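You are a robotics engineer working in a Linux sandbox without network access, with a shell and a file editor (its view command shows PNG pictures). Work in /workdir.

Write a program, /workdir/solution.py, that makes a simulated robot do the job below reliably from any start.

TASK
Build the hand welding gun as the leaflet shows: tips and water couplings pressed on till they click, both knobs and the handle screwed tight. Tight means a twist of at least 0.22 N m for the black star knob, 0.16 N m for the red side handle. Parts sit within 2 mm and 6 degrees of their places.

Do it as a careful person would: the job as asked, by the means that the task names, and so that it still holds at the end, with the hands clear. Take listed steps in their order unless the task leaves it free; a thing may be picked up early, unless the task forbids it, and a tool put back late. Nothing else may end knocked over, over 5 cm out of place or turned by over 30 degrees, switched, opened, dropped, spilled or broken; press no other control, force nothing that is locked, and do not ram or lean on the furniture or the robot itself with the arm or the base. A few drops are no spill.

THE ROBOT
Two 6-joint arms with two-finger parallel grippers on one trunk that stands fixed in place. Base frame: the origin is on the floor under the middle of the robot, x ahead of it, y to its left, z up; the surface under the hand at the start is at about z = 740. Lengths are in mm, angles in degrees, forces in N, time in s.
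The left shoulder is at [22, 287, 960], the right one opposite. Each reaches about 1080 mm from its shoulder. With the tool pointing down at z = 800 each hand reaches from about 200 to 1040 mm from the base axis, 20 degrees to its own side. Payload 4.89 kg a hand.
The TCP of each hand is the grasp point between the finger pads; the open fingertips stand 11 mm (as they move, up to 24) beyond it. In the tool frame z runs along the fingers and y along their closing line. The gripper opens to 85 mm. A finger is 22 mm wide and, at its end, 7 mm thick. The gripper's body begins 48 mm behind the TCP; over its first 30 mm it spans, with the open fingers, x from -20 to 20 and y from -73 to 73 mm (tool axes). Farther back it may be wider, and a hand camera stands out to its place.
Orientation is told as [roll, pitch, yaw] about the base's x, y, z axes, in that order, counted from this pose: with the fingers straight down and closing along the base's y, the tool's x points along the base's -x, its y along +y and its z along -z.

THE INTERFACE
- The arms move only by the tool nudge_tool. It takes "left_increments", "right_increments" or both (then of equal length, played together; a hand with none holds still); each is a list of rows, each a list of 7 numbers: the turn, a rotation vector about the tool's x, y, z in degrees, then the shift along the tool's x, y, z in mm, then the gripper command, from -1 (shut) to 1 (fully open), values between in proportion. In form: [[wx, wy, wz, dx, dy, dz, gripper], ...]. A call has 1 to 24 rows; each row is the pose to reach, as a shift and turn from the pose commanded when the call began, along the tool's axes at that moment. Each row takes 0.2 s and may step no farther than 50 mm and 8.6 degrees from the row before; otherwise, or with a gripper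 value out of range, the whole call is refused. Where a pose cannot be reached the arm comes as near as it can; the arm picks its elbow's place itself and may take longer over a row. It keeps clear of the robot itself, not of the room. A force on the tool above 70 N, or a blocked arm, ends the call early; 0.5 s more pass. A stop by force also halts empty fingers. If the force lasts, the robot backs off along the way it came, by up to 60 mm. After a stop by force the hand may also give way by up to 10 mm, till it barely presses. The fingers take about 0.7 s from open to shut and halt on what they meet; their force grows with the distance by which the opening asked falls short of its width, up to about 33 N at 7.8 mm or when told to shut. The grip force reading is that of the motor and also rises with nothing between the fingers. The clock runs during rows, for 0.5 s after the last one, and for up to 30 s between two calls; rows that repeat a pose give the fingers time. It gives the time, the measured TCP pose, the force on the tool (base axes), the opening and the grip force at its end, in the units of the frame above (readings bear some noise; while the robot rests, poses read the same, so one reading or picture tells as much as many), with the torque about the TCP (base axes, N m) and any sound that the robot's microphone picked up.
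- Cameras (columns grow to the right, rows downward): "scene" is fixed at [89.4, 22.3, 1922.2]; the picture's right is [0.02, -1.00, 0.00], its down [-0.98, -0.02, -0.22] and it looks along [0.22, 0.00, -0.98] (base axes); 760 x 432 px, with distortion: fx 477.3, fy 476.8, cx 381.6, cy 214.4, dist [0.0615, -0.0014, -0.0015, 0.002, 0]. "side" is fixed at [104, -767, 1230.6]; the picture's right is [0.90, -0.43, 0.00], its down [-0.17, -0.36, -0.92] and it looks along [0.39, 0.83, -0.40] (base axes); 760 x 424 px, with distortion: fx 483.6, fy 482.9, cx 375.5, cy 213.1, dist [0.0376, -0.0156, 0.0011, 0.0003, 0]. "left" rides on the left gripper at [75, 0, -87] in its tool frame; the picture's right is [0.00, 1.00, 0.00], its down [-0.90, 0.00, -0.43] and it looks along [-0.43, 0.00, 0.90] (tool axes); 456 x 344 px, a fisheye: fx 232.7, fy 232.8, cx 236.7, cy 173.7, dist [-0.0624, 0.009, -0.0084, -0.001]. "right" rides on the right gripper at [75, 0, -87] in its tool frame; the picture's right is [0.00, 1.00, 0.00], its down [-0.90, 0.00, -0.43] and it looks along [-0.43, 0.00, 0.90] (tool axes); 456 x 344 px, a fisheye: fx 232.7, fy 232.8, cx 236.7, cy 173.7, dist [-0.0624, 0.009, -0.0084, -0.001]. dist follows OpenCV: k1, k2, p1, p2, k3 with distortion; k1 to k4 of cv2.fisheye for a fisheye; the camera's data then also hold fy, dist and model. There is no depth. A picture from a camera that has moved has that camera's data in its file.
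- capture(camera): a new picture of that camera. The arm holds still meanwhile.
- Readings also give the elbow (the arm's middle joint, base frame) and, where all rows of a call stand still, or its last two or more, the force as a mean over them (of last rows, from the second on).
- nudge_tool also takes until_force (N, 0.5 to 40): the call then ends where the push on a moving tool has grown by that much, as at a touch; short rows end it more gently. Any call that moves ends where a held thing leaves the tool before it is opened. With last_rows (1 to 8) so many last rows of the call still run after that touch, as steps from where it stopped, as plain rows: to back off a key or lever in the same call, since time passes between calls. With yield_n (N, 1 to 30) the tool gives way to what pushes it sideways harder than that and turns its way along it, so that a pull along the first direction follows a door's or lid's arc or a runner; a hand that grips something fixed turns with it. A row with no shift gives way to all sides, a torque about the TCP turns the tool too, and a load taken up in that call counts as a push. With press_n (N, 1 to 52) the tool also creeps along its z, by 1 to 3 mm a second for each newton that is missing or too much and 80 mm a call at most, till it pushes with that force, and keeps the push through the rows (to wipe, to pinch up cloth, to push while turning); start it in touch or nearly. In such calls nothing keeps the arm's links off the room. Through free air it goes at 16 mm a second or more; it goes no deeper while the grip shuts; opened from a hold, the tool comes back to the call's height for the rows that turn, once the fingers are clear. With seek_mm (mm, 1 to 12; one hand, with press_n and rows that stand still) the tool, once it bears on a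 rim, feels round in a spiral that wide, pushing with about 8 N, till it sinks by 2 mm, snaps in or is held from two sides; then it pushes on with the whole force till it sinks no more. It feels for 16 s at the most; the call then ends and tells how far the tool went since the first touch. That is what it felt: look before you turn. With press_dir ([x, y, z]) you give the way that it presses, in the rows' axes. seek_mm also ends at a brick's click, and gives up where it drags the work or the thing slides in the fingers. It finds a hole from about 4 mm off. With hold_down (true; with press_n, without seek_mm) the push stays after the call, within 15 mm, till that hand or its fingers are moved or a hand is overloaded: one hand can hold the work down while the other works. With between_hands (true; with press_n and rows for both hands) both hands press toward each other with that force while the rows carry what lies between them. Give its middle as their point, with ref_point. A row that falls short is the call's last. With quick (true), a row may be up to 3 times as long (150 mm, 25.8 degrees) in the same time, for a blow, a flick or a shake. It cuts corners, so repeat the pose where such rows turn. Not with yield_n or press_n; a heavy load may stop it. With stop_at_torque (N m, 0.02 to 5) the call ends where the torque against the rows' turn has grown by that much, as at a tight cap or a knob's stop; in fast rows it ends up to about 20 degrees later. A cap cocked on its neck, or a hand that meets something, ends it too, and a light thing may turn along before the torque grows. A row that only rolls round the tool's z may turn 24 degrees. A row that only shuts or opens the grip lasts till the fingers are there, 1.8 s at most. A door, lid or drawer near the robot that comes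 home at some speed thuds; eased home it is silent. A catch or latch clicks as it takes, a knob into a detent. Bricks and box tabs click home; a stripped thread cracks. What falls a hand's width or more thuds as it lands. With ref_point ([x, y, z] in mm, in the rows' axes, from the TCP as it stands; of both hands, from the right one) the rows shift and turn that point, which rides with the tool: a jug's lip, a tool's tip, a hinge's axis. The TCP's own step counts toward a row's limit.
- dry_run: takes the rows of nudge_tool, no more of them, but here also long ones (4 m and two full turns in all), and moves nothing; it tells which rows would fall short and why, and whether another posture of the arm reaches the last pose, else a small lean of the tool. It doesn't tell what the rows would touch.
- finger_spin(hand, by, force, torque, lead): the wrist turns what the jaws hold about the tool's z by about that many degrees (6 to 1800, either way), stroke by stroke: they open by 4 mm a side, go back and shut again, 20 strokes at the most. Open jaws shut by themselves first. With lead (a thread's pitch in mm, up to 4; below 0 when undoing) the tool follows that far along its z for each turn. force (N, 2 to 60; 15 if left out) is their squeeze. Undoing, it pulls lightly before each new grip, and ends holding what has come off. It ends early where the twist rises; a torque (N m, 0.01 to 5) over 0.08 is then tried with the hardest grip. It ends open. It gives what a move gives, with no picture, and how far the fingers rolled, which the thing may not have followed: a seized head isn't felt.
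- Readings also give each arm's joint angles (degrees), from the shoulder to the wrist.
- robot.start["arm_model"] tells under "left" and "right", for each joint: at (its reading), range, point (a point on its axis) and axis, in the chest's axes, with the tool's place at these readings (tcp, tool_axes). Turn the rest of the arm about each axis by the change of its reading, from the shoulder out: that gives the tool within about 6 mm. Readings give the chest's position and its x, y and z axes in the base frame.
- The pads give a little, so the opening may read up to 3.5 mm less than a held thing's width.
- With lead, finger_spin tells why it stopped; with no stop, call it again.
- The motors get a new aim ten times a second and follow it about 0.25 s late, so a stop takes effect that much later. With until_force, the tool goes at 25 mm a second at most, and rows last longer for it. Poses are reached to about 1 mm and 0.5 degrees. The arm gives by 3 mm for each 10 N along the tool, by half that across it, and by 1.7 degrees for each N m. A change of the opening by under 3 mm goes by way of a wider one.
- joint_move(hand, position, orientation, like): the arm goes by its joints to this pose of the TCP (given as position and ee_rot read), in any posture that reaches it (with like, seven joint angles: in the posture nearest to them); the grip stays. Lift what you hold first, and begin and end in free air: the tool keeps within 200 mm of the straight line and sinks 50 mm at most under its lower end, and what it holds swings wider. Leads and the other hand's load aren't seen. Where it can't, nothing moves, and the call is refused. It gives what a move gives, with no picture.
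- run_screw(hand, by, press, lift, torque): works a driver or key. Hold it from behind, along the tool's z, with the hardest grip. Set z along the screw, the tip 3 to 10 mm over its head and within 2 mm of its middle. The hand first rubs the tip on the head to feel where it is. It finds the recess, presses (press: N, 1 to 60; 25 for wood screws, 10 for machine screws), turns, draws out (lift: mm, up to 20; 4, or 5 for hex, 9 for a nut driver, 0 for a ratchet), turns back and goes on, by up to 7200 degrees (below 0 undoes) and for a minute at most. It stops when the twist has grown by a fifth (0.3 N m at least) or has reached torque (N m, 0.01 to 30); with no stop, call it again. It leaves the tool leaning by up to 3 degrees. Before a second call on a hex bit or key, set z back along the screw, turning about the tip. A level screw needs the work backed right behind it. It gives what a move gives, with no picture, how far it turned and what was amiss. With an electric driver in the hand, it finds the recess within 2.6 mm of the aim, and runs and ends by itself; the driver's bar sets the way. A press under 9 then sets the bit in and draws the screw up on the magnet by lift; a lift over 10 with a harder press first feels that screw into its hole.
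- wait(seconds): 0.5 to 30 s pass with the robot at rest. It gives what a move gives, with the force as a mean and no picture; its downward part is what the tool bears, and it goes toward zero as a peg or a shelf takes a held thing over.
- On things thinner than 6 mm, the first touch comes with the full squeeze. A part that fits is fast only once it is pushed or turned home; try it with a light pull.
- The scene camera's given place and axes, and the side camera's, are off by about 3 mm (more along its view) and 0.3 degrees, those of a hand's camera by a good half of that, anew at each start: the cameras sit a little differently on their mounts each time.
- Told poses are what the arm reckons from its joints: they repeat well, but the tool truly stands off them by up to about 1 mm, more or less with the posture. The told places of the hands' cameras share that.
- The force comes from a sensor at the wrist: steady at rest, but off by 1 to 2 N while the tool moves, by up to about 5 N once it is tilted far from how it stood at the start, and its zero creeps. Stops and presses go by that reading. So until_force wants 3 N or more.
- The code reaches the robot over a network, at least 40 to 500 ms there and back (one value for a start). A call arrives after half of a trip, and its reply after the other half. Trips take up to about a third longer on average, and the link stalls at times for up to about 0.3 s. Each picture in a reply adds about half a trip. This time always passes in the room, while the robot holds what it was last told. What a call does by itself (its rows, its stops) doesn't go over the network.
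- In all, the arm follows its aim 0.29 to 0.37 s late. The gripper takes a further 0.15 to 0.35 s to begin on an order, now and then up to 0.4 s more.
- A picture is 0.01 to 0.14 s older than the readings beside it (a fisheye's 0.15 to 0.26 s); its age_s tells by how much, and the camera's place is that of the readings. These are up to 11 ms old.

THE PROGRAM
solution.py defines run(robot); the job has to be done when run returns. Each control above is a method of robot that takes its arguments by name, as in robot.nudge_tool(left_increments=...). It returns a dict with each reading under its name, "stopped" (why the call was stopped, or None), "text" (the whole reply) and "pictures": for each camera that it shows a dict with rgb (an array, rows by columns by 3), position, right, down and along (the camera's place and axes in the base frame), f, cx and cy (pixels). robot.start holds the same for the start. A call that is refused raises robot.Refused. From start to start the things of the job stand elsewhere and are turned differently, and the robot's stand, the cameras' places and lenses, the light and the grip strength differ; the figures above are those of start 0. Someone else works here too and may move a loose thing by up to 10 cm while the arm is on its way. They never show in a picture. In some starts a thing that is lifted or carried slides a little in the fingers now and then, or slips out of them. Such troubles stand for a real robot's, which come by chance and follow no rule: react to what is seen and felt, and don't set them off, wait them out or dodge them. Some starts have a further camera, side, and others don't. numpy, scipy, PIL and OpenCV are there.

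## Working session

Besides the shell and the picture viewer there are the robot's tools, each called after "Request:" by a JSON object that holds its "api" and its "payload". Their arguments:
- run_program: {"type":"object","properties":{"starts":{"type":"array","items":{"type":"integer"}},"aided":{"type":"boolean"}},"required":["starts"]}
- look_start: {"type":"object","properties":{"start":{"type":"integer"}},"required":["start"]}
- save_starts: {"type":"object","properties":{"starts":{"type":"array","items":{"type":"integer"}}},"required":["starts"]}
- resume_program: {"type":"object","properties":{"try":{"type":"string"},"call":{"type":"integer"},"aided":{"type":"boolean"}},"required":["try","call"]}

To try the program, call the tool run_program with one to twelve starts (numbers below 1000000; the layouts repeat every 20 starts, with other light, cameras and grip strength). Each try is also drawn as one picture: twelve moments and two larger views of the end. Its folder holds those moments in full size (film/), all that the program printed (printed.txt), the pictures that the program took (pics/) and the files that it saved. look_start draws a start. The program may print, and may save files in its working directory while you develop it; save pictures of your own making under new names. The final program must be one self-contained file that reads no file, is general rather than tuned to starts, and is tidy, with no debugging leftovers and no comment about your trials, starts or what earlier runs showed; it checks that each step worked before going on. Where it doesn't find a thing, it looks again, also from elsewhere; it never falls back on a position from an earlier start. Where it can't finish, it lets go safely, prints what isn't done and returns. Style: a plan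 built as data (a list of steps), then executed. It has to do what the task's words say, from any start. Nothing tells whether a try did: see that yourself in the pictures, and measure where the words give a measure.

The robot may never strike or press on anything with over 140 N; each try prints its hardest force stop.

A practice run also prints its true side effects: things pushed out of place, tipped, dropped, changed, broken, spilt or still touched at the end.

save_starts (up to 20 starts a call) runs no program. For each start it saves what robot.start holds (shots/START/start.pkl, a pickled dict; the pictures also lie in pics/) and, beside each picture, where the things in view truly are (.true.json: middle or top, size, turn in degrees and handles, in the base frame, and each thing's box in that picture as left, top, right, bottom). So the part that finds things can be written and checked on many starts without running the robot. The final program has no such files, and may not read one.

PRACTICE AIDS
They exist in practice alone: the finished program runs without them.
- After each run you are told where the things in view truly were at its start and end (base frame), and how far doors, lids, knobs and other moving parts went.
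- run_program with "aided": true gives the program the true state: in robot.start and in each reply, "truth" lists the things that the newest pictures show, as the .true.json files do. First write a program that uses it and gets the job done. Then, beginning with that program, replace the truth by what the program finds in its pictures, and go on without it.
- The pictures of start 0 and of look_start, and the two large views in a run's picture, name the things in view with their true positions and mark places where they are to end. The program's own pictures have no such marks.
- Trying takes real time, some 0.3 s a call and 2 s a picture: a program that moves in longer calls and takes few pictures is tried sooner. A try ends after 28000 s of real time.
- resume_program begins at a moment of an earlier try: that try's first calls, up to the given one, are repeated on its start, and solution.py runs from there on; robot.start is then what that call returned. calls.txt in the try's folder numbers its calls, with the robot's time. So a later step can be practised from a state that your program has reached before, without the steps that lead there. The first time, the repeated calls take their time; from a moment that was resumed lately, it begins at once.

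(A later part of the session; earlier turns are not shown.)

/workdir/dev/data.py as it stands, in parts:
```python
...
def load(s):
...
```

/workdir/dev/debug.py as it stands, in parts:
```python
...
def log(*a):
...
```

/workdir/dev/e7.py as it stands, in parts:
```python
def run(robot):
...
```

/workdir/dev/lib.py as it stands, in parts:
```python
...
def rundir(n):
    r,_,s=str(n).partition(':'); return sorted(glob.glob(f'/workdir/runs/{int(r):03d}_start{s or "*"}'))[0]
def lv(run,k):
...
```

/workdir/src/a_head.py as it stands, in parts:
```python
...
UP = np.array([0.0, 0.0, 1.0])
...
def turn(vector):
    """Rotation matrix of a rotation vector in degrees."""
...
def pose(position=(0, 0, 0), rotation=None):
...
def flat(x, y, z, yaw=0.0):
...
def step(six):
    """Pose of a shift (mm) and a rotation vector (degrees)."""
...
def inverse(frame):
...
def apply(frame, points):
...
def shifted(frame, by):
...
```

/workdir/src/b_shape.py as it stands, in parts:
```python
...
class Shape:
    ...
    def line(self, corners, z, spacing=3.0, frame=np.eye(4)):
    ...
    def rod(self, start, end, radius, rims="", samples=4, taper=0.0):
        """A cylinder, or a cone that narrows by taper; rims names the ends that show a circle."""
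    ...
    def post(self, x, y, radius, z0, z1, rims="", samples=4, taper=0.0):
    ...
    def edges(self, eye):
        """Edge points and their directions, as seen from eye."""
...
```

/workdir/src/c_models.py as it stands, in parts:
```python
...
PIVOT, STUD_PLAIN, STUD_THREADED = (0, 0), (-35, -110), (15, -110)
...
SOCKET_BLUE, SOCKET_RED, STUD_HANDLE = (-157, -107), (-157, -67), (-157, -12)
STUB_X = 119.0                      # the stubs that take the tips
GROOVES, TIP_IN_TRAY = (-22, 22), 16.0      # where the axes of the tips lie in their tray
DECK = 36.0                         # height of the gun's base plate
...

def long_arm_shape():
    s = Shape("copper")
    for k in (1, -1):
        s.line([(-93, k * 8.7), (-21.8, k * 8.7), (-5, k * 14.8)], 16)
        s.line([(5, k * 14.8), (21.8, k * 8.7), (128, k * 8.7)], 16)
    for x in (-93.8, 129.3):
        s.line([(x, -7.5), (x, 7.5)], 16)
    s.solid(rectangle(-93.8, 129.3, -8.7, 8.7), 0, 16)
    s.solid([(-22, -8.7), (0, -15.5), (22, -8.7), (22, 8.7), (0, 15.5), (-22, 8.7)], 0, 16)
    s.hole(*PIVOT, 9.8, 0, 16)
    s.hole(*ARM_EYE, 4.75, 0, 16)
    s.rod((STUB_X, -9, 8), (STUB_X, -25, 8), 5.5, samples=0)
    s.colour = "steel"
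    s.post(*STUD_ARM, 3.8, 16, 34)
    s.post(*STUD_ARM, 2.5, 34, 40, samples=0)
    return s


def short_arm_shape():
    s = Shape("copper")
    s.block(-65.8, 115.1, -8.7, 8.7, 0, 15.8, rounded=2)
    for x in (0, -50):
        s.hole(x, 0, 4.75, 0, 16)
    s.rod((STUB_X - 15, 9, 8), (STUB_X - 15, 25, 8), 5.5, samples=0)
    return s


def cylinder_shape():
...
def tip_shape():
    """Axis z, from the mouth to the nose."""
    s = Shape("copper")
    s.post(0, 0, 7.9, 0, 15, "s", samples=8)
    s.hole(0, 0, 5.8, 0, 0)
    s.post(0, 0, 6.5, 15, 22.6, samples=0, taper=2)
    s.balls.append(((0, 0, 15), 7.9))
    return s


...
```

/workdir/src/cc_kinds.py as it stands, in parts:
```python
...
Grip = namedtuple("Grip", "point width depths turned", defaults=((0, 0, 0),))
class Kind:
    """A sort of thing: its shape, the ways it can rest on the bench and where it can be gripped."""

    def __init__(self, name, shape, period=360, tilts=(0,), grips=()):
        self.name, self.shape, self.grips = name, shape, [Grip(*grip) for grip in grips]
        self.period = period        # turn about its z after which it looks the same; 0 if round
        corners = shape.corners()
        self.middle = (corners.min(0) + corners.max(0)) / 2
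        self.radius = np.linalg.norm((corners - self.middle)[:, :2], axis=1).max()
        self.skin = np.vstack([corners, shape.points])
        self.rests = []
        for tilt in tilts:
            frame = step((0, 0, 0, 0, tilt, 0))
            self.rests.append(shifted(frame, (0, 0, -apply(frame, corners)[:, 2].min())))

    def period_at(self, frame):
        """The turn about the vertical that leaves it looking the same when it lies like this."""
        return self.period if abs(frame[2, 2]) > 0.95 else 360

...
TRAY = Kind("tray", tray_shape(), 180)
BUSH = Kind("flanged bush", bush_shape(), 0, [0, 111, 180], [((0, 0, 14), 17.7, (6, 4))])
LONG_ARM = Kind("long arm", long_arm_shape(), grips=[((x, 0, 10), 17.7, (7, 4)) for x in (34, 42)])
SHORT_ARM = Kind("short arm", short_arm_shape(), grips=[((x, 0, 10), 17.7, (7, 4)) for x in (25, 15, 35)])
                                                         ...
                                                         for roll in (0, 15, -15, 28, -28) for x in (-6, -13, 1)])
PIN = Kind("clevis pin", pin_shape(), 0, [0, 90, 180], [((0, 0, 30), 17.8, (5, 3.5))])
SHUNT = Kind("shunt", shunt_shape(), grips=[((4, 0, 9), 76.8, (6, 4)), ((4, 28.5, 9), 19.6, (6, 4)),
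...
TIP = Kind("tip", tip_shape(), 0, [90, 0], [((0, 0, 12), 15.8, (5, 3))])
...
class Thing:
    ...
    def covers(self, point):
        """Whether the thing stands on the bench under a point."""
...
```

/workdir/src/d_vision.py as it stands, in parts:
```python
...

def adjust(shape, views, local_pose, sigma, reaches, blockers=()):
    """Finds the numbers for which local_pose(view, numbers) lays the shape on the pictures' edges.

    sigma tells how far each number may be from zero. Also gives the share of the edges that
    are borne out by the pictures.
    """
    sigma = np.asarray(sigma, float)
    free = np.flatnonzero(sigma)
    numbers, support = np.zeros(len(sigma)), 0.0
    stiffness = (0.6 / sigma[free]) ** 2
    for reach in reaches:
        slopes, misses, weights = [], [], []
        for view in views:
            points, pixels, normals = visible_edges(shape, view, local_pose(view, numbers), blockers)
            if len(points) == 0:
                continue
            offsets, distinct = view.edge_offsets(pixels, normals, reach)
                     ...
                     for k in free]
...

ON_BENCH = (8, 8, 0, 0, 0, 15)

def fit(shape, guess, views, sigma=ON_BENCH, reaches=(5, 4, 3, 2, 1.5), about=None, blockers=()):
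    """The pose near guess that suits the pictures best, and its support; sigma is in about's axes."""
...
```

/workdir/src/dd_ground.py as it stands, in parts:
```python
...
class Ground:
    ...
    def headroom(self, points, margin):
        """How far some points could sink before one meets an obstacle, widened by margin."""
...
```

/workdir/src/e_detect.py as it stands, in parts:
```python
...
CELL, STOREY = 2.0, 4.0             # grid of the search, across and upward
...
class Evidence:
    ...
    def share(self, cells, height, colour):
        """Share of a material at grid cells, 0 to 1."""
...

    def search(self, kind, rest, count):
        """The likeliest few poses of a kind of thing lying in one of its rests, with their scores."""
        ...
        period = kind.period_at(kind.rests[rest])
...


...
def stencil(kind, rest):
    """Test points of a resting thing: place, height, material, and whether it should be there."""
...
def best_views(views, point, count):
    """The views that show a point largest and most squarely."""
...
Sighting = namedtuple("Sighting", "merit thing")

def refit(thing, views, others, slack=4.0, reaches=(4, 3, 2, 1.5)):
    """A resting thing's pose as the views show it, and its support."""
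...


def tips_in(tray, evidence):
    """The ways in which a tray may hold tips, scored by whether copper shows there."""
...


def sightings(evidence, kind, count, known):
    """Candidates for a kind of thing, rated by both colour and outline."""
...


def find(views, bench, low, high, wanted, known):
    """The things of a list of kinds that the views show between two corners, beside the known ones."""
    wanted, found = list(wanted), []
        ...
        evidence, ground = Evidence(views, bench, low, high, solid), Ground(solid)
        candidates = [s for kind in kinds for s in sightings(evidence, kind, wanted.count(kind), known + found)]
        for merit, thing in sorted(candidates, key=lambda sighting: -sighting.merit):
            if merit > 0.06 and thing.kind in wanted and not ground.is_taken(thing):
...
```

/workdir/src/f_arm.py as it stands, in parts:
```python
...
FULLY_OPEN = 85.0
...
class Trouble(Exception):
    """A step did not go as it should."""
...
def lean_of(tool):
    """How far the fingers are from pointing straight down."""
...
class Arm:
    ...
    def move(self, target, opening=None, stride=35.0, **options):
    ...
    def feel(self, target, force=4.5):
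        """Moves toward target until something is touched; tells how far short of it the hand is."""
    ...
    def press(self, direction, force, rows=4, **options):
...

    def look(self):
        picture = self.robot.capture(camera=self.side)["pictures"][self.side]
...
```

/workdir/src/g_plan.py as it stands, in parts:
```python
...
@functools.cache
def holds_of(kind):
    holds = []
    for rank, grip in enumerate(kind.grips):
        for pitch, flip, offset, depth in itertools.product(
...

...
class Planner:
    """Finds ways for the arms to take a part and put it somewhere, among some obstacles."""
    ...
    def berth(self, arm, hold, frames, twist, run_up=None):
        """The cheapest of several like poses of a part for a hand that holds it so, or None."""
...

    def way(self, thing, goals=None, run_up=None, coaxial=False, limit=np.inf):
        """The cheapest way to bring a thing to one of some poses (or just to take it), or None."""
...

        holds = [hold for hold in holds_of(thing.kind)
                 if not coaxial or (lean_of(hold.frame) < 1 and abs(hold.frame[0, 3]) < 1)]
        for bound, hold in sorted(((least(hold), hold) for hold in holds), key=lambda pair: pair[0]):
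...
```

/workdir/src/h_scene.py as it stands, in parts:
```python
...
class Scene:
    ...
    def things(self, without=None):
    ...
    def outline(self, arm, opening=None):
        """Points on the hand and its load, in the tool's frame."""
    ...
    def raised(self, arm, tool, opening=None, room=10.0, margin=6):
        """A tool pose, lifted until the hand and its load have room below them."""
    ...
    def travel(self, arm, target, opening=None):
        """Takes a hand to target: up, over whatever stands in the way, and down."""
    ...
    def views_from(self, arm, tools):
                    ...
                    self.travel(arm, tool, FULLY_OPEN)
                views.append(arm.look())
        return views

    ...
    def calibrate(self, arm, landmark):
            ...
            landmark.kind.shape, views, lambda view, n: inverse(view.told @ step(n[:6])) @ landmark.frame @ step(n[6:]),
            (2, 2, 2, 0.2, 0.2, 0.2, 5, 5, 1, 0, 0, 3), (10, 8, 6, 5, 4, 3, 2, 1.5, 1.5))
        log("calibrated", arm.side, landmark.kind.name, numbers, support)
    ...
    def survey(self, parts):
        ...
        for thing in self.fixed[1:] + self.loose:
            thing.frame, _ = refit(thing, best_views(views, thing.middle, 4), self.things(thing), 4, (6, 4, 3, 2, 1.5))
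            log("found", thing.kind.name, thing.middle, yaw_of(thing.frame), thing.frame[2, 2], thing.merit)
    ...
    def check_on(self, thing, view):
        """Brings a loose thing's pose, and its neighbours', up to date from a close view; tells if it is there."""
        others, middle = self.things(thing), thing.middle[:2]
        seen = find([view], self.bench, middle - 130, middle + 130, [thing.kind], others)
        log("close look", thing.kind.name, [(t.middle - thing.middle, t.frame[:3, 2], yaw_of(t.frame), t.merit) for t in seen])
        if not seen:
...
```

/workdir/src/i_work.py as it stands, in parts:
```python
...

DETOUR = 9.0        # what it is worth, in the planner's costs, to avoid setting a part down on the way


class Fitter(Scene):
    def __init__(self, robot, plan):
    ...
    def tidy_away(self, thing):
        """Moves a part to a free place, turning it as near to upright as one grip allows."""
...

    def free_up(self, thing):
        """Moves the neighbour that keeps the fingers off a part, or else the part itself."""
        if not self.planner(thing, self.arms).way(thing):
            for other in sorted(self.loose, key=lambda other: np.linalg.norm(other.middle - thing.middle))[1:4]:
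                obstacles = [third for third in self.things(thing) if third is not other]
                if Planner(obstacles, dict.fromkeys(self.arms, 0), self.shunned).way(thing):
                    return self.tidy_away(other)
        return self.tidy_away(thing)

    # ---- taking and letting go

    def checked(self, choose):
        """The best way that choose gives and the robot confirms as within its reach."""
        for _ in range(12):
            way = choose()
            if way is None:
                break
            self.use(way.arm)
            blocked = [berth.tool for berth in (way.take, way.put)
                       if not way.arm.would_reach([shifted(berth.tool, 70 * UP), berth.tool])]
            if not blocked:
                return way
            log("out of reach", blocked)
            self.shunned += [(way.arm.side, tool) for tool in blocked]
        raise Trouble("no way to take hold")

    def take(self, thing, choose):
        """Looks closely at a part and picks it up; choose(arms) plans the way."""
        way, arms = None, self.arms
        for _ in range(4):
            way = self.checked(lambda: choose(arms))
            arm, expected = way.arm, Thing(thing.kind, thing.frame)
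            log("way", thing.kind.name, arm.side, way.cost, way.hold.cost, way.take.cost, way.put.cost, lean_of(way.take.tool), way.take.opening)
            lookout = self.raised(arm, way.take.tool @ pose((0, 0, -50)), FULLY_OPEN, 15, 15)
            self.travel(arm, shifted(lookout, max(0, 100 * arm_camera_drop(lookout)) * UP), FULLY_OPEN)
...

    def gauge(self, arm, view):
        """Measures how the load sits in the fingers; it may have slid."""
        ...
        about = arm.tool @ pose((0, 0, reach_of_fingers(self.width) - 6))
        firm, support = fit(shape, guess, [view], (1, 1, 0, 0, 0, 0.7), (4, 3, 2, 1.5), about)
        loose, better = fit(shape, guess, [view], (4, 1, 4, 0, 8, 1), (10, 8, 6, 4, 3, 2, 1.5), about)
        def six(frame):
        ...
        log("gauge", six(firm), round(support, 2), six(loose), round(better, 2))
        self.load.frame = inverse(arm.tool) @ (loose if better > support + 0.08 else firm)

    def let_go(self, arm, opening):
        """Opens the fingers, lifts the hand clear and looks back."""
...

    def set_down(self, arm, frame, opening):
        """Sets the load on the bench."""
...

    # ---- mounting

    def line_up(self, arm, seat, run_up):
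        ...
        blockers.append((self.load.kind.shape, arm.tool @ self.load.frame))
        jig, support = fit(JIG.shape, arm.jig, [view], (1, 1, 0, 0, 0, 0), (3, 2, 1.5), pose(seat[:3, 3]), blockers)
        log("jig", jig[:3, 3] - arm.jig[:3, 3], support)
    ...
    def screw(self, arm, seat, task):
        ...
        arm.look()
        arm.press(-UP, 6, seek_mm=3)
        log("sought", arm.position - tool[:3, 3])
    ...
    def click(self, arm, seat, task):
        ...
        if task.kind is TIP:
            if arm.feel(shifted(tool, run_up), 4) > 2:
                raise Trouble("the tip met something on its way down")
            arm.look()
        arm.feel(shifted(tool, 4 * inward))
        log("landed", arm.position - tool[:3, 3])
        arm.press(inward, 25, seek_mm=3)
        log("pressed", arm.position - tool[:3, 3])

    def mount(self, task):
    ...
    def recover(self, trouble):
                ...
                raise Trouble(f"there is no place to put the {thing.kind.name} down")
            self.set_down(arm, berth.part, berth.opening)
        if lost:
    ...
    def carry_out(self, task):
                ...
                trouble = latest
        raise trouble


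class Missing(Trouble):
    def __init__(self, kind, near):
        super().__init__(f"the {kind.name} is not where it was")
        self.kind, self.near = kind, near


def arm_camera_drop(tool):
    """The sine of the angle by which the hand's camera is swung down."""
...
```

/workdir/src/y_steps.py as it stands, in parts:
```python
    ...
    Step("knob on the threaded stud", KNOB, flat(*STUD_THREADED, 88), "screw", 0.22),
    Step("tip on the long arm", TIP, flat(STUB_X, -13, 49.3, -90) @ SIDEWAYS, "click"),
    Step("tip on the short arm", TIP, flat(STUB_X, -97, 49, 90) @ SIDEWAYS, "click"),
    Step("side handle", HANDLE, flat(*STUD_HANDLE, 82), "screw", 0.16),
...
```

View /workdir/t.png

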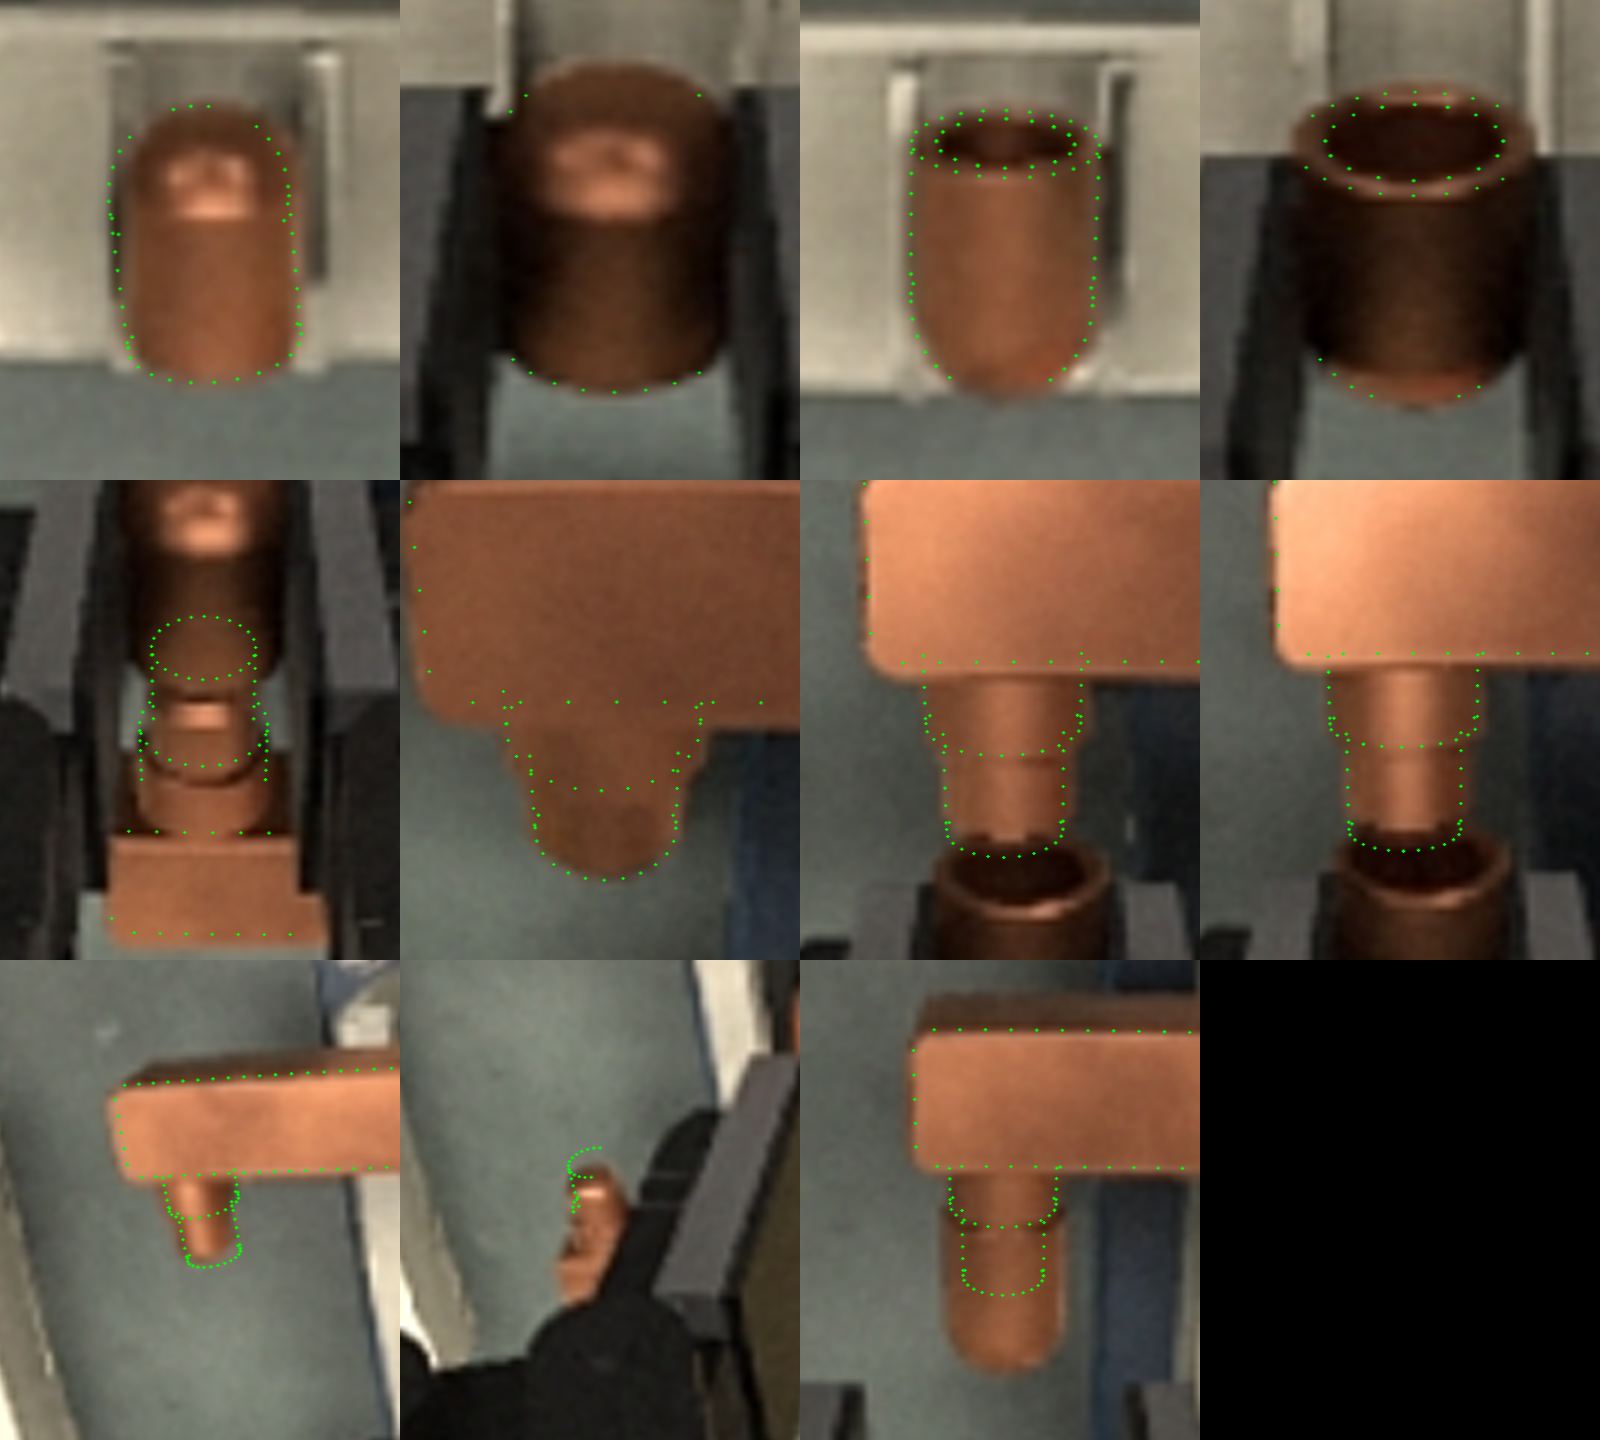

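```bash
cd /workdir && cat > dev/ed.py <<'E'
def sub(f,a,b):
    f='/workdir/src/'+f; s=open(f).read(); assert s.count(a)==1,(f,a,s.count(a)); open(f,'w').write(s.replace(a,b))
def between(f,a,b,new):
    """replace from the start of a up to (not including) b"""
    f='/workdir/src/'+f; s=open(f).read(); assert s.count(a)==1,(f,a,s.count(a)); i=s.index(a); j=s.index(b,i+1) if b else len(s); open(f,'w').write(s[:i]+new+s[j:])
E
cd dev && python3 - <<'E'
from ed import *
sub('c_models.py','''    s.post(0, 0, 6.5, 15, 22.6, samples=0, taper=2)
''','''    s.post(0, 0, 5.7, 15, 20.3, samples=0)
    s.post(0, 0, 2.5, 20.3, 22.7, samples=0)
''')
sub('c_models.py','''    s.rod((STUB_X, -9, 8), (STUB_X, -25, 8), 5.5, samples=0)
''','''    add_stub(s, STUB_X, -1)
''')
sub('c_models.py','''    s.rod((STUB_X - 15, 9, 8), (STUB_X - 15, 25, 8), 5.5, samples=0)
''','''    add_stub(s, STUB_X - STUD_THREADED[0], 1)
''')
sub('c_models.py','''def long_arm_shape():''','''def add_stub(s, x, side):
    s.rod((x, side * 8.7, 8), (x, side * SHOULDER, 8), 6.9, samples=3)
    s.rod((x, side * SHOULDER, 8), (x, side * 27, 8), 5.3, samples=3)


def long_arm_shape():''')
sub('c_models.py','''STUB_X = 119.0                      # the stubs that take the tips
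''','''STUB_X, SHOULDER = 119.0, 17.5      # the stubs that take the tips; how far from its arm's middle a tip stops
''')
sub('y_steps.py','flat(STUB_X, -13, 49.3, -90)','flat(STUB_X, -SHOULDER, 49.4, -90)')
sub('y_steps.py','flat(STUB_X, -97, 49, 90)','flat(STUB_X, STUD_THREADED[1] + SHOULDER, 49.4, 90)')
# towing grips
sub('cc_kinds.py','''    def __init__(self, name, shape, period=360, tilts=(0,), grips=()):
        self.name, self.shape, self.grips = name, shape, [Grip(*grip) for grip in grips]
''','''    def __init__(self, name, shape, period=360, tilts=(0,), grips=(), ends=()):
        self.name, self.shape, self.grips = name, shape, [Grip(*grip) for grip in grips]
        self.ends = [Grip(*grip) for grip in ends]      # too far out to lift it by, but good to drag it by
''')
between('cc_kinds.py','LONG_ARM = Kind','PIN = Kind','''LONG_ARM = Kind("long arm", long_arm_shape(), grips=[((x, 0, 10), 17.7, (7, 4)) for x in (34, 42)],
                ends=[((x, 0, 10), 17.7, (6, 3)) for x in (-50, 90, -85)])
SHORT_ARM = Kind("short arm", short_arm_shape(), grips=[((x, 0, 10), 17.7, (7, 4)) for x in (25, 15, 35)],
                 ends=[((x, 0, 10), 17.7, (6, 3)) for x in (-25, 75, -58)])
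CYLINDER = Kind("air cylinder", cylinder_shape(), grips=[((x, 0, 17), 30.5, (9, 5)) for x in (-6, -13, 1)],
                ends=[((x, 0, 17), 21, (6, 3)) for x in (-65, 65)])
''')
sub('g_plan.py','''def holds_of(kind):
    holds = []
    for rank, grip in enumerate(kind.grips):''','''def holds_of(kind, dragging=False):
    holds = []
    for rank, grip in enumerate(kind.ends if dragging else kind.grips):''')
sub('g_plan.py','coaxial=False, limit=np.inf):','coaxial=False, limit=np.inf, dragging=False):')
sub('g_plan.py','in holds_of(thing.kind)\n','in holds_of(thing.kind, dragging)\n')
# fits
between('d_vision.py','def adjust(','    sigma = np.asarray','''def adjust(shape, views, local_pose, sigma, widest, blockers=()):
    """Finds the numbers for which local_pose(view, numbers) lays the shape on the pictures' edges.

    sigma tells how far each number may be from zero, widest how many pixels away an edge may be.
    Also gives the share of the edges that are borne out by the pictures.
    """
''')
sub('d_vision.py','    for reach in reaches:','    for reach in np.geomspace(widest, 1.5, int(2.6 * np.log(widest)) + 1):')
between('d_vision.py','ON_BENCH = ','',"""def fit(shape, guess, views, sigma, widest, about, blockers=()):
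    \"\"\"The pose near guess that suits the pictures best, and its support; sigma is in about's axes.\"\"\"
    relative = inverse(about) @ guess
    numbers, support = adjust(shape, views, lambda view, n: inverse(view.frame) @ about @ step(n) @ relative,
                              sigma, widest, blockers)
    return about @ step(numbers) @ relative, support
""")
between('e_detect.py','def refit(','def tips_in','''def refit(thing, views, others, slack=4.0):
    """A resting thing's pose as the views show it, and its support; slack is how far off it may be."""
    kind, middle = thing.kind, thing.middle
    blockers = [(other.kind.shape, other.frame) for other in others
                if np.linalg.norm(other.middle - middle) < other.kind.radius + kind.radius + 60]
    turning = slack * 100 / max(kind.radius, 30) if kind.period_at(thing.frame) else 0
    scale = max((view.focal[0] / np.linalg.norm(view.eye - middle) for view in views), default=1)
    widest = np.clip(1.5 * slack * scale, 3, 12)
    return fit(kind.shape, thing.frame, views, (slack, slack, 0, 0, 0, turning), widest, pose(middle), blockers)


''')
between('e_detect.py','def sightings(','    """The things of a list','''def sightings(evidence, kind, count, known, expected):
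    """Candidates for a kind of thing, rated by both colour and outline."""
    trays = [thing for thing in known if thing.kind is TRAY]
    guesses = [(frame, score, 15 if kind.radius > 150 else 4) for rest in range(len(kind.rests))
               for frame, score in evidence.search(kind, rest, count + (2 if kind.radius < 30 else 5))]
    guesses += [(frame, evidence.score(kind, frame), 2) for frame in expected]
    guesses = [guess for guess in guesses if not any(tray.covers(apply(guess[0], kind.middle)) for tray in trays)]
    if kind is TIP:
        guesses += [(frame, score, 3) for tray in trays for frame, score in tips_in(tray, evidence)]
    for frame, score, slack in guesses:
        thing = Thing(kind, frame)
        thing.frame, support = refit(thing, best_views(evidence.views, thing.middle, 4), known, slack)
        yield Sighting((score - 0.45) * support * (1 if kind.rest_of(frame) == 0 else 0.85), thing)


def find(views, bench, low, high, wanted, known, expected=()):
''')
sub('e_detect.py','''        candidates = [s for kind in kinds for s in sightings(evidence, kind, wanted.count(kind), known + found)]
''','''        candidates = [sighting for kind in kinds
                      for sighting in sightings(evidence, kind, wanted.count(kind), known + found, expected)]
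''')
sub('e_detect.py','''    def search(self, kind, rest, count):''','''    def score(self, kind, frame):
        """How well the colours suit a resting thing at one pose."""
        rest = kind.rest_of(frame)
        places, heights, colours, inside = stencil(kind, rest)
        cells = np.round(apply(frame @ inverse(kind.rests[rest]), np.c_[places, heights])[:, :2] / CELL).astype(int)
        shares = np.array([self.share(*point) for point in zip(cells - self.origin, heights, colours)])
        return np.where(inside, shares, 1 - shares).mean()

    def search(self, kind, rest, count):''')
sub('cc_kinds.py','''    def period_at(''','''    def rest_of(self, frame):
        """The number of the rest that a pose is nearest to."""
        return int(np.argmax([rest[2, :3] @ frame[2, :3] for rest in self.rests]))

    def period_at(''')
sub('h_scene.py','(10, 8, 6, 5, 4, 3, 2, 1.5, 1.5))','12)')
sub('h_scene.py','self.things(thing), 4, (6, 4, 3, 2, 1.5))','self.things(thing), 6)')
sub('h_scene.py','[thing.kind], others)','[thing.kind], others, [thing.frame])')
sub('f_arm.py','''    def look(self):''','''    def heard(self, *sounds):
        return any(sound in line for line in self.text.splitlines() if line.startswith("heard") for sound in sounds)

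    def look(self):''')
# work
sub('i_work.py','''DETOUR = 9.0 ''','''RUN_UP = 15.0       # how far before its seat a tip is lined up
DETOUR = 9.0 ''')
sub('i_work.py','''class Fitter(Scene):''','''class Missing(Trouble):
    def __init__(self, kind, near):
        super().__init__(f"the {kind.name} is not where it was")
        self.kind, self.near = kind, near


class Fitter(Scene):''')
between('i_work.py','''        raise trouble


class Missing''','','        raise trouble\n')
between('i_work.py','    def free_up(','    # ---- taking and','''    def free_up(self, thing):
        """Moves the neighbour that keeps the fingers off a part, or else the part itself."""
        if self.planner(thing, self.arms).way(thing):
            return self.tidy_away(thing)
        for other in sorted(self.loose, key=lambda other: np.linalg.norm(other.middle - thing.middle))[1:4]:
            obstacles = [third for third in self.things(thing) if third is not other]
            if Planner(obstacles, dict.fromkeys(self.arms, 0), self.shunned).way(thing):
                return self.tidy_away(other)
        return self.drag_clear(thing)

    def drag_clear(self, thing):
        """Slides a long part by one of its ends to where the fingers can get at its middle."""
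        planner, options = self.planner(thing, self.arms), []

        def choose(shift, arms):
            return self.planner(thing, arms).way(thing, [shifted(thing.frame, shift)], -shift / 2, dragging=True)

        for distance, yaw in itertools.product((30, 55, 80), range(0, 360, 30)):
            shift = turn(yaw * UP) @ (distance, 0, 0)
            swept = apply(thing.frame, thing.kind.skin) + np.linspace(0.2, 1, 8)[:, None, None] * shift
            if planner.ground.headroom(swept.reshape(-1, 3), 3) > -1:
                onward = planner.way(Thing(thing.kind, shifted(thing.frame, shift)))
                way = onward and choose(shift, self.arms)
                if way:
                    options.append((way.cost + onward.cost + distance / 50, shift))
        if not options:
            raise Trouble(f"the {thing.kind.name} cannot be gripped where it lies")
        _, shift = min(options, key=lambda option: option[0])
        log("dragging", shift)
        way = self.grasp(thing, functools.partial(choose, shift))
        way.arm.move(shifted(way.arm.aim, shift), stride=6)
        self.leave(way.arm, thing, way.put)

''')
between('i_work.py','    def take(','    def gauge(','''    def grasp(self, thing, choose):
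        """Looks closely at a part and closes the fingers on it; choose(arms) plans the way."""
        for _ in range(4):
            way = self.checked(lambda: choose(self.arms))
            arm, expected = way.arm, thing.middle
            log("way", thing.kind.name, arm.side, way.cost, way.hold.cost, way.take.cost, way.put.cost, lean_of(way.take.tool), way.take.opening)
            lookout = self.raised(arm, way.take.tool @ pose((0, 0, -50)), FULLY_OPEN, 15, 15)
            self.travel(arm, shifted(lookout, max(0, -100 * lookout[2, 0]) * UP), FULLY_OPEN)
            if not self.check_on(thing, arm.look()):
                self.loose.remove(thing)
                raise Missing(thing.kind, thing.middle)
            if np.linalg.norm(thing.middle - expected) < 8 and choose([arm]):
                break
        way = self.checked(lambda: choose([arm]))
        self.travel(arm, self.raised(arm, way.take.tool, way.take.opening), way.take.opening)
        if arm.feel(way.take.tool, 4) > 2:
            self.shunned.append((arm.side, way.take.tool))
            raise Trouble(f"the fingers met something beside the {thing.kind.name}")
        arm.grip(0)
        if abs(arm.opening - way.hold.width) > 3.5:
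            self.shunned.append((arm.side, way.take.tool))
            arm.grip(way.take.opening)
            raise Trouble(f"the fingers missed the {thing.kind.name}")
        self.loose.remove(thing)
        held = inverse(arm.tool) @ way.take.part
        planned = inverse(way.hold.frame)
        self.load, self.width = Thing(thing.kind, pose((held[0, 3], planned[1, 3], held[2, 3]), planned[:3, :3])), arm.opening
        return way

    def take(self, thing, choose):
        way = self.grasp(thing, choose)
        log("held", self.load.kind.name, self.load.frame[:3].ravel().round(4).tolist())
        way.arm.look()
        way.arm.move(shifted(way.arm.aim, 25 * UP), stride=8)
        self.gauge(way.arm, way.arm.look())
        return way

''')
sub('i_work.py','(1, 1, 0, 0, 0, 0.7), (4, 3, 2, 1.5), about','(1, 1, 0, 0, 0, 0.7), 3, about')
sub('i_work.py','''(4, 1, 4, 0, 8, 1), (10, 8, 6, 4, 3, 2, 1.5), about''','''(0.5, 1, 4, 0, 5 * (self.load.kind.radius > 30), 1), 8, about''')
sub('i_work.py','(loose if better > support + 0.08 else firm)','(loose if better > max(support + 0.15, 0.5) else firm if support > 0.4 else guess)')
sub('i_work.py','(3, 2, 1.5), pose(seat','3, pose(seat')
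between('i_work.py','    def set_down(','    # ---- mounting','''    def leave(self, arm, thing, berth):
        """Lets go of a part that rests on the bench."""
        view = self.let_go(arm, berth.opening)
        thing.frame = berth.part
        self.loose.append(thing)
        self.check_on(thing, view)

    def set_down(self, arm, thing, berth):
        self.travel(arm, self.raised(arm, berth.part @ inverse(self.load.frame)))
        self.gauge(arm, arm.look())
        tool = berth.part @ inverse(self.load.frame)
        arm.move(self.raised(arm, tool, room=6, margin=1), stride=10)
        arm.feel(shifted(tool, -6 * UP), 3.5)
        self.leave(arm, thing, berth)

    def restage(self, thing, goals):
        way = self.take(thing, lambda arms: self.planner(thing, arms).way(thing, goals))
        self.set_down(way.arm, thing, way.put)

''')
sub('i_work.py','self.set_down(arm, berth.part, berth.opening)','self.set_down(arm, thing, berth)')
sub('i_work.py','''        arm.look()
        arm.press(-UP, 6, seek_mm=3)''','''        arm.press(-UP, 6, seek_mm=3)''')
sub('i_work.py','''        arm.press(inward, 25, seek_mm=3)
        log("pressed", arm.position - tool[:3, 3])
''','''        arm.press(inward, 25, seek_mm=3)
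        log("pressed", arm.position - tool[:3, 3], arm.heard("snap", "click"))
''')
sub('i_work.py','''            if arm.feel(shifted(tool, run_up), 4) > 2:
                raise Trouble("the tip met something on its way down")
            arm.look()
''','''            if arm.feel(shifted(tool, run_up), 4) > 2:
                raise Trouble("the tip met something on its way down")
''')
E
grep -n "heard" ../runs/012_start23/log.txt | cut -c1-50 | head -3; ./mk.sh; cat t10.py; time python3 t10.py 2>&1 | tail -16
```

```text
775:  #542 t=1206.0 l p=[454.3 101.1 810.3] r=[-0.
from data import *
import sys
PARTS=[BUSH,LONG_ARM,SHORT_ARM,CYLINDER,PIN,PIN,SHUNT,COLLAR,COLLAR,SPACER,SPACER,SPACER,PLATE,KNOB,KNOB,TIP,TIP,HANDLE,RED_COUPLING,BLUE_COUPLING]
NAME={'flanged bush':BUSH,'long copper arm':LONG_ARM,'short copper arm':SHORT_ARM,'air cylinder':CYLINDER,'clevis pin':PIN,'copper shunt':SHUNT,'steel collar':COLLAR,'nylon spacer':SPACER,'yellow side plate':PLATE,'black star knob':KNOB,'copper gun tip':TIP}
def inventory(s):
    hi,lo,out=calibrated(s)
    bench={side:bench_colour([v for v in hi if v.side==side]) for side in ('left','right')}
    jig,=find(hi,bench,(250,-500),(950,700),[JIG],[])
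    x,y=jig.frame[:2,3]
    leaf=find(hi,bench,(x,y-600),(x+400,y+600),[LEAFLET],[jig])
    known=[jig,Thing(BACKDROP,jig.frame)]+leaf
    return hi,known,find(hi,bench,(x-290,y-640),(x+295,y+640),[RACK,TRAY]+PARTS,known)
if __name__=='__main__':
  W={}
  for s in map(int,sys.argv[1:]) if sys.argv[1:] else RUNS:
    t0=time.time(); hi,known,found=inventory(s); G=trueG(s); o=[]
    for t in truth(s):
        d=min([np.linalg.norm(f.middle[:2]-t['centre'][:2]) for f in found if f.kind is NAME[t['name']]]+[999])
        if d>3.5: o.append(f"MISS {t['name']} {d:.0f}")
    print(s,f'{time.time()-t0:.0f}s',len(found),'jig',known[0].frame[:2,3]-G[:2,3],f'{known[0].merit:.2f}','leaf',*[f'{k.frame[:2,3]-G[:2,3]} {yaw_of(k.frame):.0f} {k.merit:.2f}' for k in known[2:]],o,[f'{f.kind.name[:7]} {f.merit:.2f}' for f in sorted(found,key=lambda f:f.merit)[:4]],[(f.kind.name,round(f.frame[2,2],1)) for f in found if f.frame[2,2]<.9 and f.kind is not TIP],[(f.frame[:3,2].round(1)[0],f.frame[2,3].round()) for f in sorted(found,key=lambda f:f.middle[1]) if f.kind is TIP],flush=True)
    W[s]=[(t.kind.name,t.frame) for t in known+found]
  if not sys.argv[1:]: pickle.dump(W,open('worlds.pkl','wb'))
Traceback (most recent call last):
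  File "/workdir/dev/t10.py", line 16, in <module>
    t0=time.time(); hi,known,found=inventory(s); G=trueG(s); o=[]
                                   ~~~~~~~~~^^^
  File "/workdir/dev/t10.py", line 6, in inventory
    hi,lo,out=calibrated(s)
              ~~~~~~~~~~^^^
  File "/workdir/dev/data.py", line 14, in calibrated
    n,sup=adjust(jig,vs,lambda v,n: inverse(v.told@step(n[:6]))@G@step(n[6:]),(2,2,2,.2,.2,.2,5,5,1,0,0,3),(6,5,4,3,2,1.5,1.5))
          ~~~~~~^^^^^^^^^^^^^^^^^^^^^^^^^^^^^^^^^^^^^^^^^^^^^^^^^^^^^^^^^^^^^^^^^^^^^^^^^^^^^^^^^^^^^^^^^^^^^^^^^^^^^^^^^^^^^^^
  File "/workdir/src/d_vision.py", line 94, in adjust
    for reach in np.geomspace(widest, 1.5, int(2.6 * np.log(widest)) + 1):
                                           ~~~^^^^^^^^^^^^^^^^^^^^^^
TypeError: only length-1 arrays can be converted to Python scalars
real	0m0.917s
user	0m0.850s
sys	0m0.155s
```

```bash
cd /workdir/dev && sed -i 's/,(6,5,4,3,2,1.5,1.5))/,8)/' data.py && (python3 t10.py > t10.out 2>&1 &) ; cat > rs.py <<'E'
"""rs.py run[:start] : short summary of a log"""
import sys,re,glob
import numpy as np
def nums(s): return [float(x) for x in re.findall(r'-?\d+\.?\d*(?:e-?\d+)?',s)]
for a in sys.argv[1:]:
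    r,_,s=a.partition(':')
    for d in sorted(glob.glob(f'/workdir/runs/{int(r):03d}_start{s or "*"}')):
        print('#####',d.split('/')[-1]); out=[]; view=call=None
        for l in open(d+'/log.txt'):
            l=re.sub(r'\[ +','[',re.sub(' +',' ',l.strip())).replace('np.float64','').replace('array','')
            if l.startswith('view'): view=l[5:]
            elif l.startswith('#'):
                call=l.split()[0]
                m=re.search(r'heard: ([\w, ]*?)(?: stopped|$)',l)
                if m and m.group(1)!='snap': out.append(f'{call} HEARD {m.group(1)}')
                if 'stopped' in l and not re.search('changed by as much|sank and bears|twist at the wrist|snapped',l): out.append(call+' '+l[l.index('stopped'):][:110])
                m=re.search(r'fingers rolled: (\S+)',l)
                if m: out.append('roll'+m.group(1).split('.')[0]+('T' if 'twist at the wrist' in l else ''))
            elif l.startswith('=='):
                if out: print(' '.join(out))
                out=[f'[{l[3:14]} {call} v{view}]']
            elif l.startswith('calibrated'): out.append('cal '+l.split()[1][0]+l.split()[2]+l.split()[-1])
            elif l.startswith('found'):
                n=nums(l)
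                if n[-1]<0.13 or (n[-2]<0.9 and 'tip' not in l): out.append(l[:60]+';')
            elif l.startswith('way'):
                n=nums(l); side=' right ' in l
                if side or n[0]>3.2: out.append(f"way{'R' if side else 'L'}{n[0]:.0f}/lean{n[4]:.0f}")
            elif l.startswith('close look'):
                n=nums(l)
                if not n or np.hypot(n[0],n[1])>2.5 or n[-1]<0.13: out.append(f'look v{view} '+(f'{n[0]:.0f},{n[1]:.0f} z{n[5]:.1f} m{n[-1]:.2f}' if n else 'NONE'))
            elif l.startswith('gauge'):
                n=nums(l)
                if n[6]<0.45 or n[13]>n[6]+0.1 or np.hypot(n[0],n[1])>1.5: out.append(f'G v{view} {n[0]:.1f},{n[1]:.1f}@{n[6]}|z{n[9]:.1f},p{n[11]:.1f}@{n[13]}')
            elif l.startswith('jig'):
                n=nums(l)
                if n[-1]<0.55 or np.hypot(n[0],n[1])>1.2: out.append(l)
            elif l.startswith(('landed','sought')):
                n=nums(l)
                if abs(n[2])>1.2 or l.startswith('sought') or np.hypot(n[0],n[1])>2: out.append(f'{l[0].upper()}{n[0]:.1f},{n[1]:.1f},{n[2]:.1f}')
            elif l.startswith('placed'):
                n=nums(l)
                if np.hypot(n[0],n[1])>1.5 or n[-1]<0.45: out.append(f'placed v{view} {n[0]:.1f},{n[1]:.1f}@{n[-1]}')
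            elif l.startswith(('held','spun','[')): pass
            elif l.startswith('out of reach'):
                if not out or out[-1]!='OOR': out.append('OOR')
            else: out.append(l[:130]+';')
        print(' '.join(out))
E
python3 rs.py 12
```

```text
##### 012_start23
cal rjig0.79 cal ljig0.81
[bush on the #67 v29] L-0.2,-0.9,16.5 S0.1,-1.3,-1.9
[long arm on #86 v33]
[short arm o #105 v37] L0.0,0.7,46.2 S-0.4,0.7,38.6 S-0.4,0.9,37.8 G v41 -0.0,-0.1@0.68|z3.6,p3.6@0.79 L-0.0,0.5,12.1 S-0.0,0.1,0.2
[air cylinde #130 v42] OOR TROUBLE no way to take hold; OOR TROUBLE no way to take hold; detour 10.63 12.93; OOR TROUBLE no way to take hold;
[clevis pin  #228 v50]
[clevis pin  #246 v54] OOR TROUBLE no way to take hold; OOR TROUBLE no way to take hold; OOR wayR2/lean0 G v56 0.3,0.7@0.41|z1.3,p5.0@0.59 L-0.7,-0.1,7.5 S-3.1,-0.4,-1.9
[shunt on it #325 v58]
[collar on t #346 v62]
[collar on t #364 v66] wayL9/lean15
[spacer on t #382 v70] L-0.1,0.1,44.0 S0.9,0.6,-0.4
[spacer on t #401 v74] G v76 -0.3,0.2@0.66|z-0.8,p-1.6@0.77
[spacer on t #419 v78] L0.5,-0.4,44.7 S-0.3,0.1,-1.6
[side plate  #438 v82]
[knob on the #456 v86] L1.0,0.3,6.6 S1.0,0.3,6.6 roll1080 roll910 roll203T
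[knob on the #479 v91] G v94 2.9,-0.8@0.52|z1.9,p1.0@0.66 L0.1,-0.2,15.0 S-0.1,0.4,7.8 roll1080 roll910 roll254T placed v96 -0.6,-0.2@0.37
[tip on the  #502 v96] G v99 0.5,0.0@0.34|z0.7,p22.6@0.67 L-9.1,-0.1,-1.1 pressed [13.37 -1. -3.9 ]; placed v101 -1.5,0.0@0.49
[tip on the  #523 v101] G v104 -0.9,-0.5@0.5|z3.0,p-6.3@0.63 L16.6,-0.2,0.7 pressed [-5.42 -0.89 -3.85]; placed v106 2.5,-0.3@0.47
[side handle #544 v106] L0.1,0.3,1.5 S0.1,0.2,1.4 roll1070 roll0T
[red couplin #566 v111] look v112 -6,2 z1.0 m0.10 G v113 -0.2,-0.2@0.15|z-8.8,p-25.2@0.25 G v114 0.4,0.4@0.3|z-8.9,p-1.3@0.32 L-0.1,0.1,29.3 pressed [0.79 2.87 11.59]; placed v115 1.0,-0.3@0.36
[blue coupli #585 v115] look v116 -5,3 z1.0 m0.11 G v117 -0.1,0.6@0.17|z-9.3,p-26.1@0.26 G v118 -0.0,-0.2@0.21|z-8.9,p3.6@0.33 L1.5,1.3,24.2 pressed [7.76 4.59 10.53]; placed v119 1.1,0.1@0.41
```

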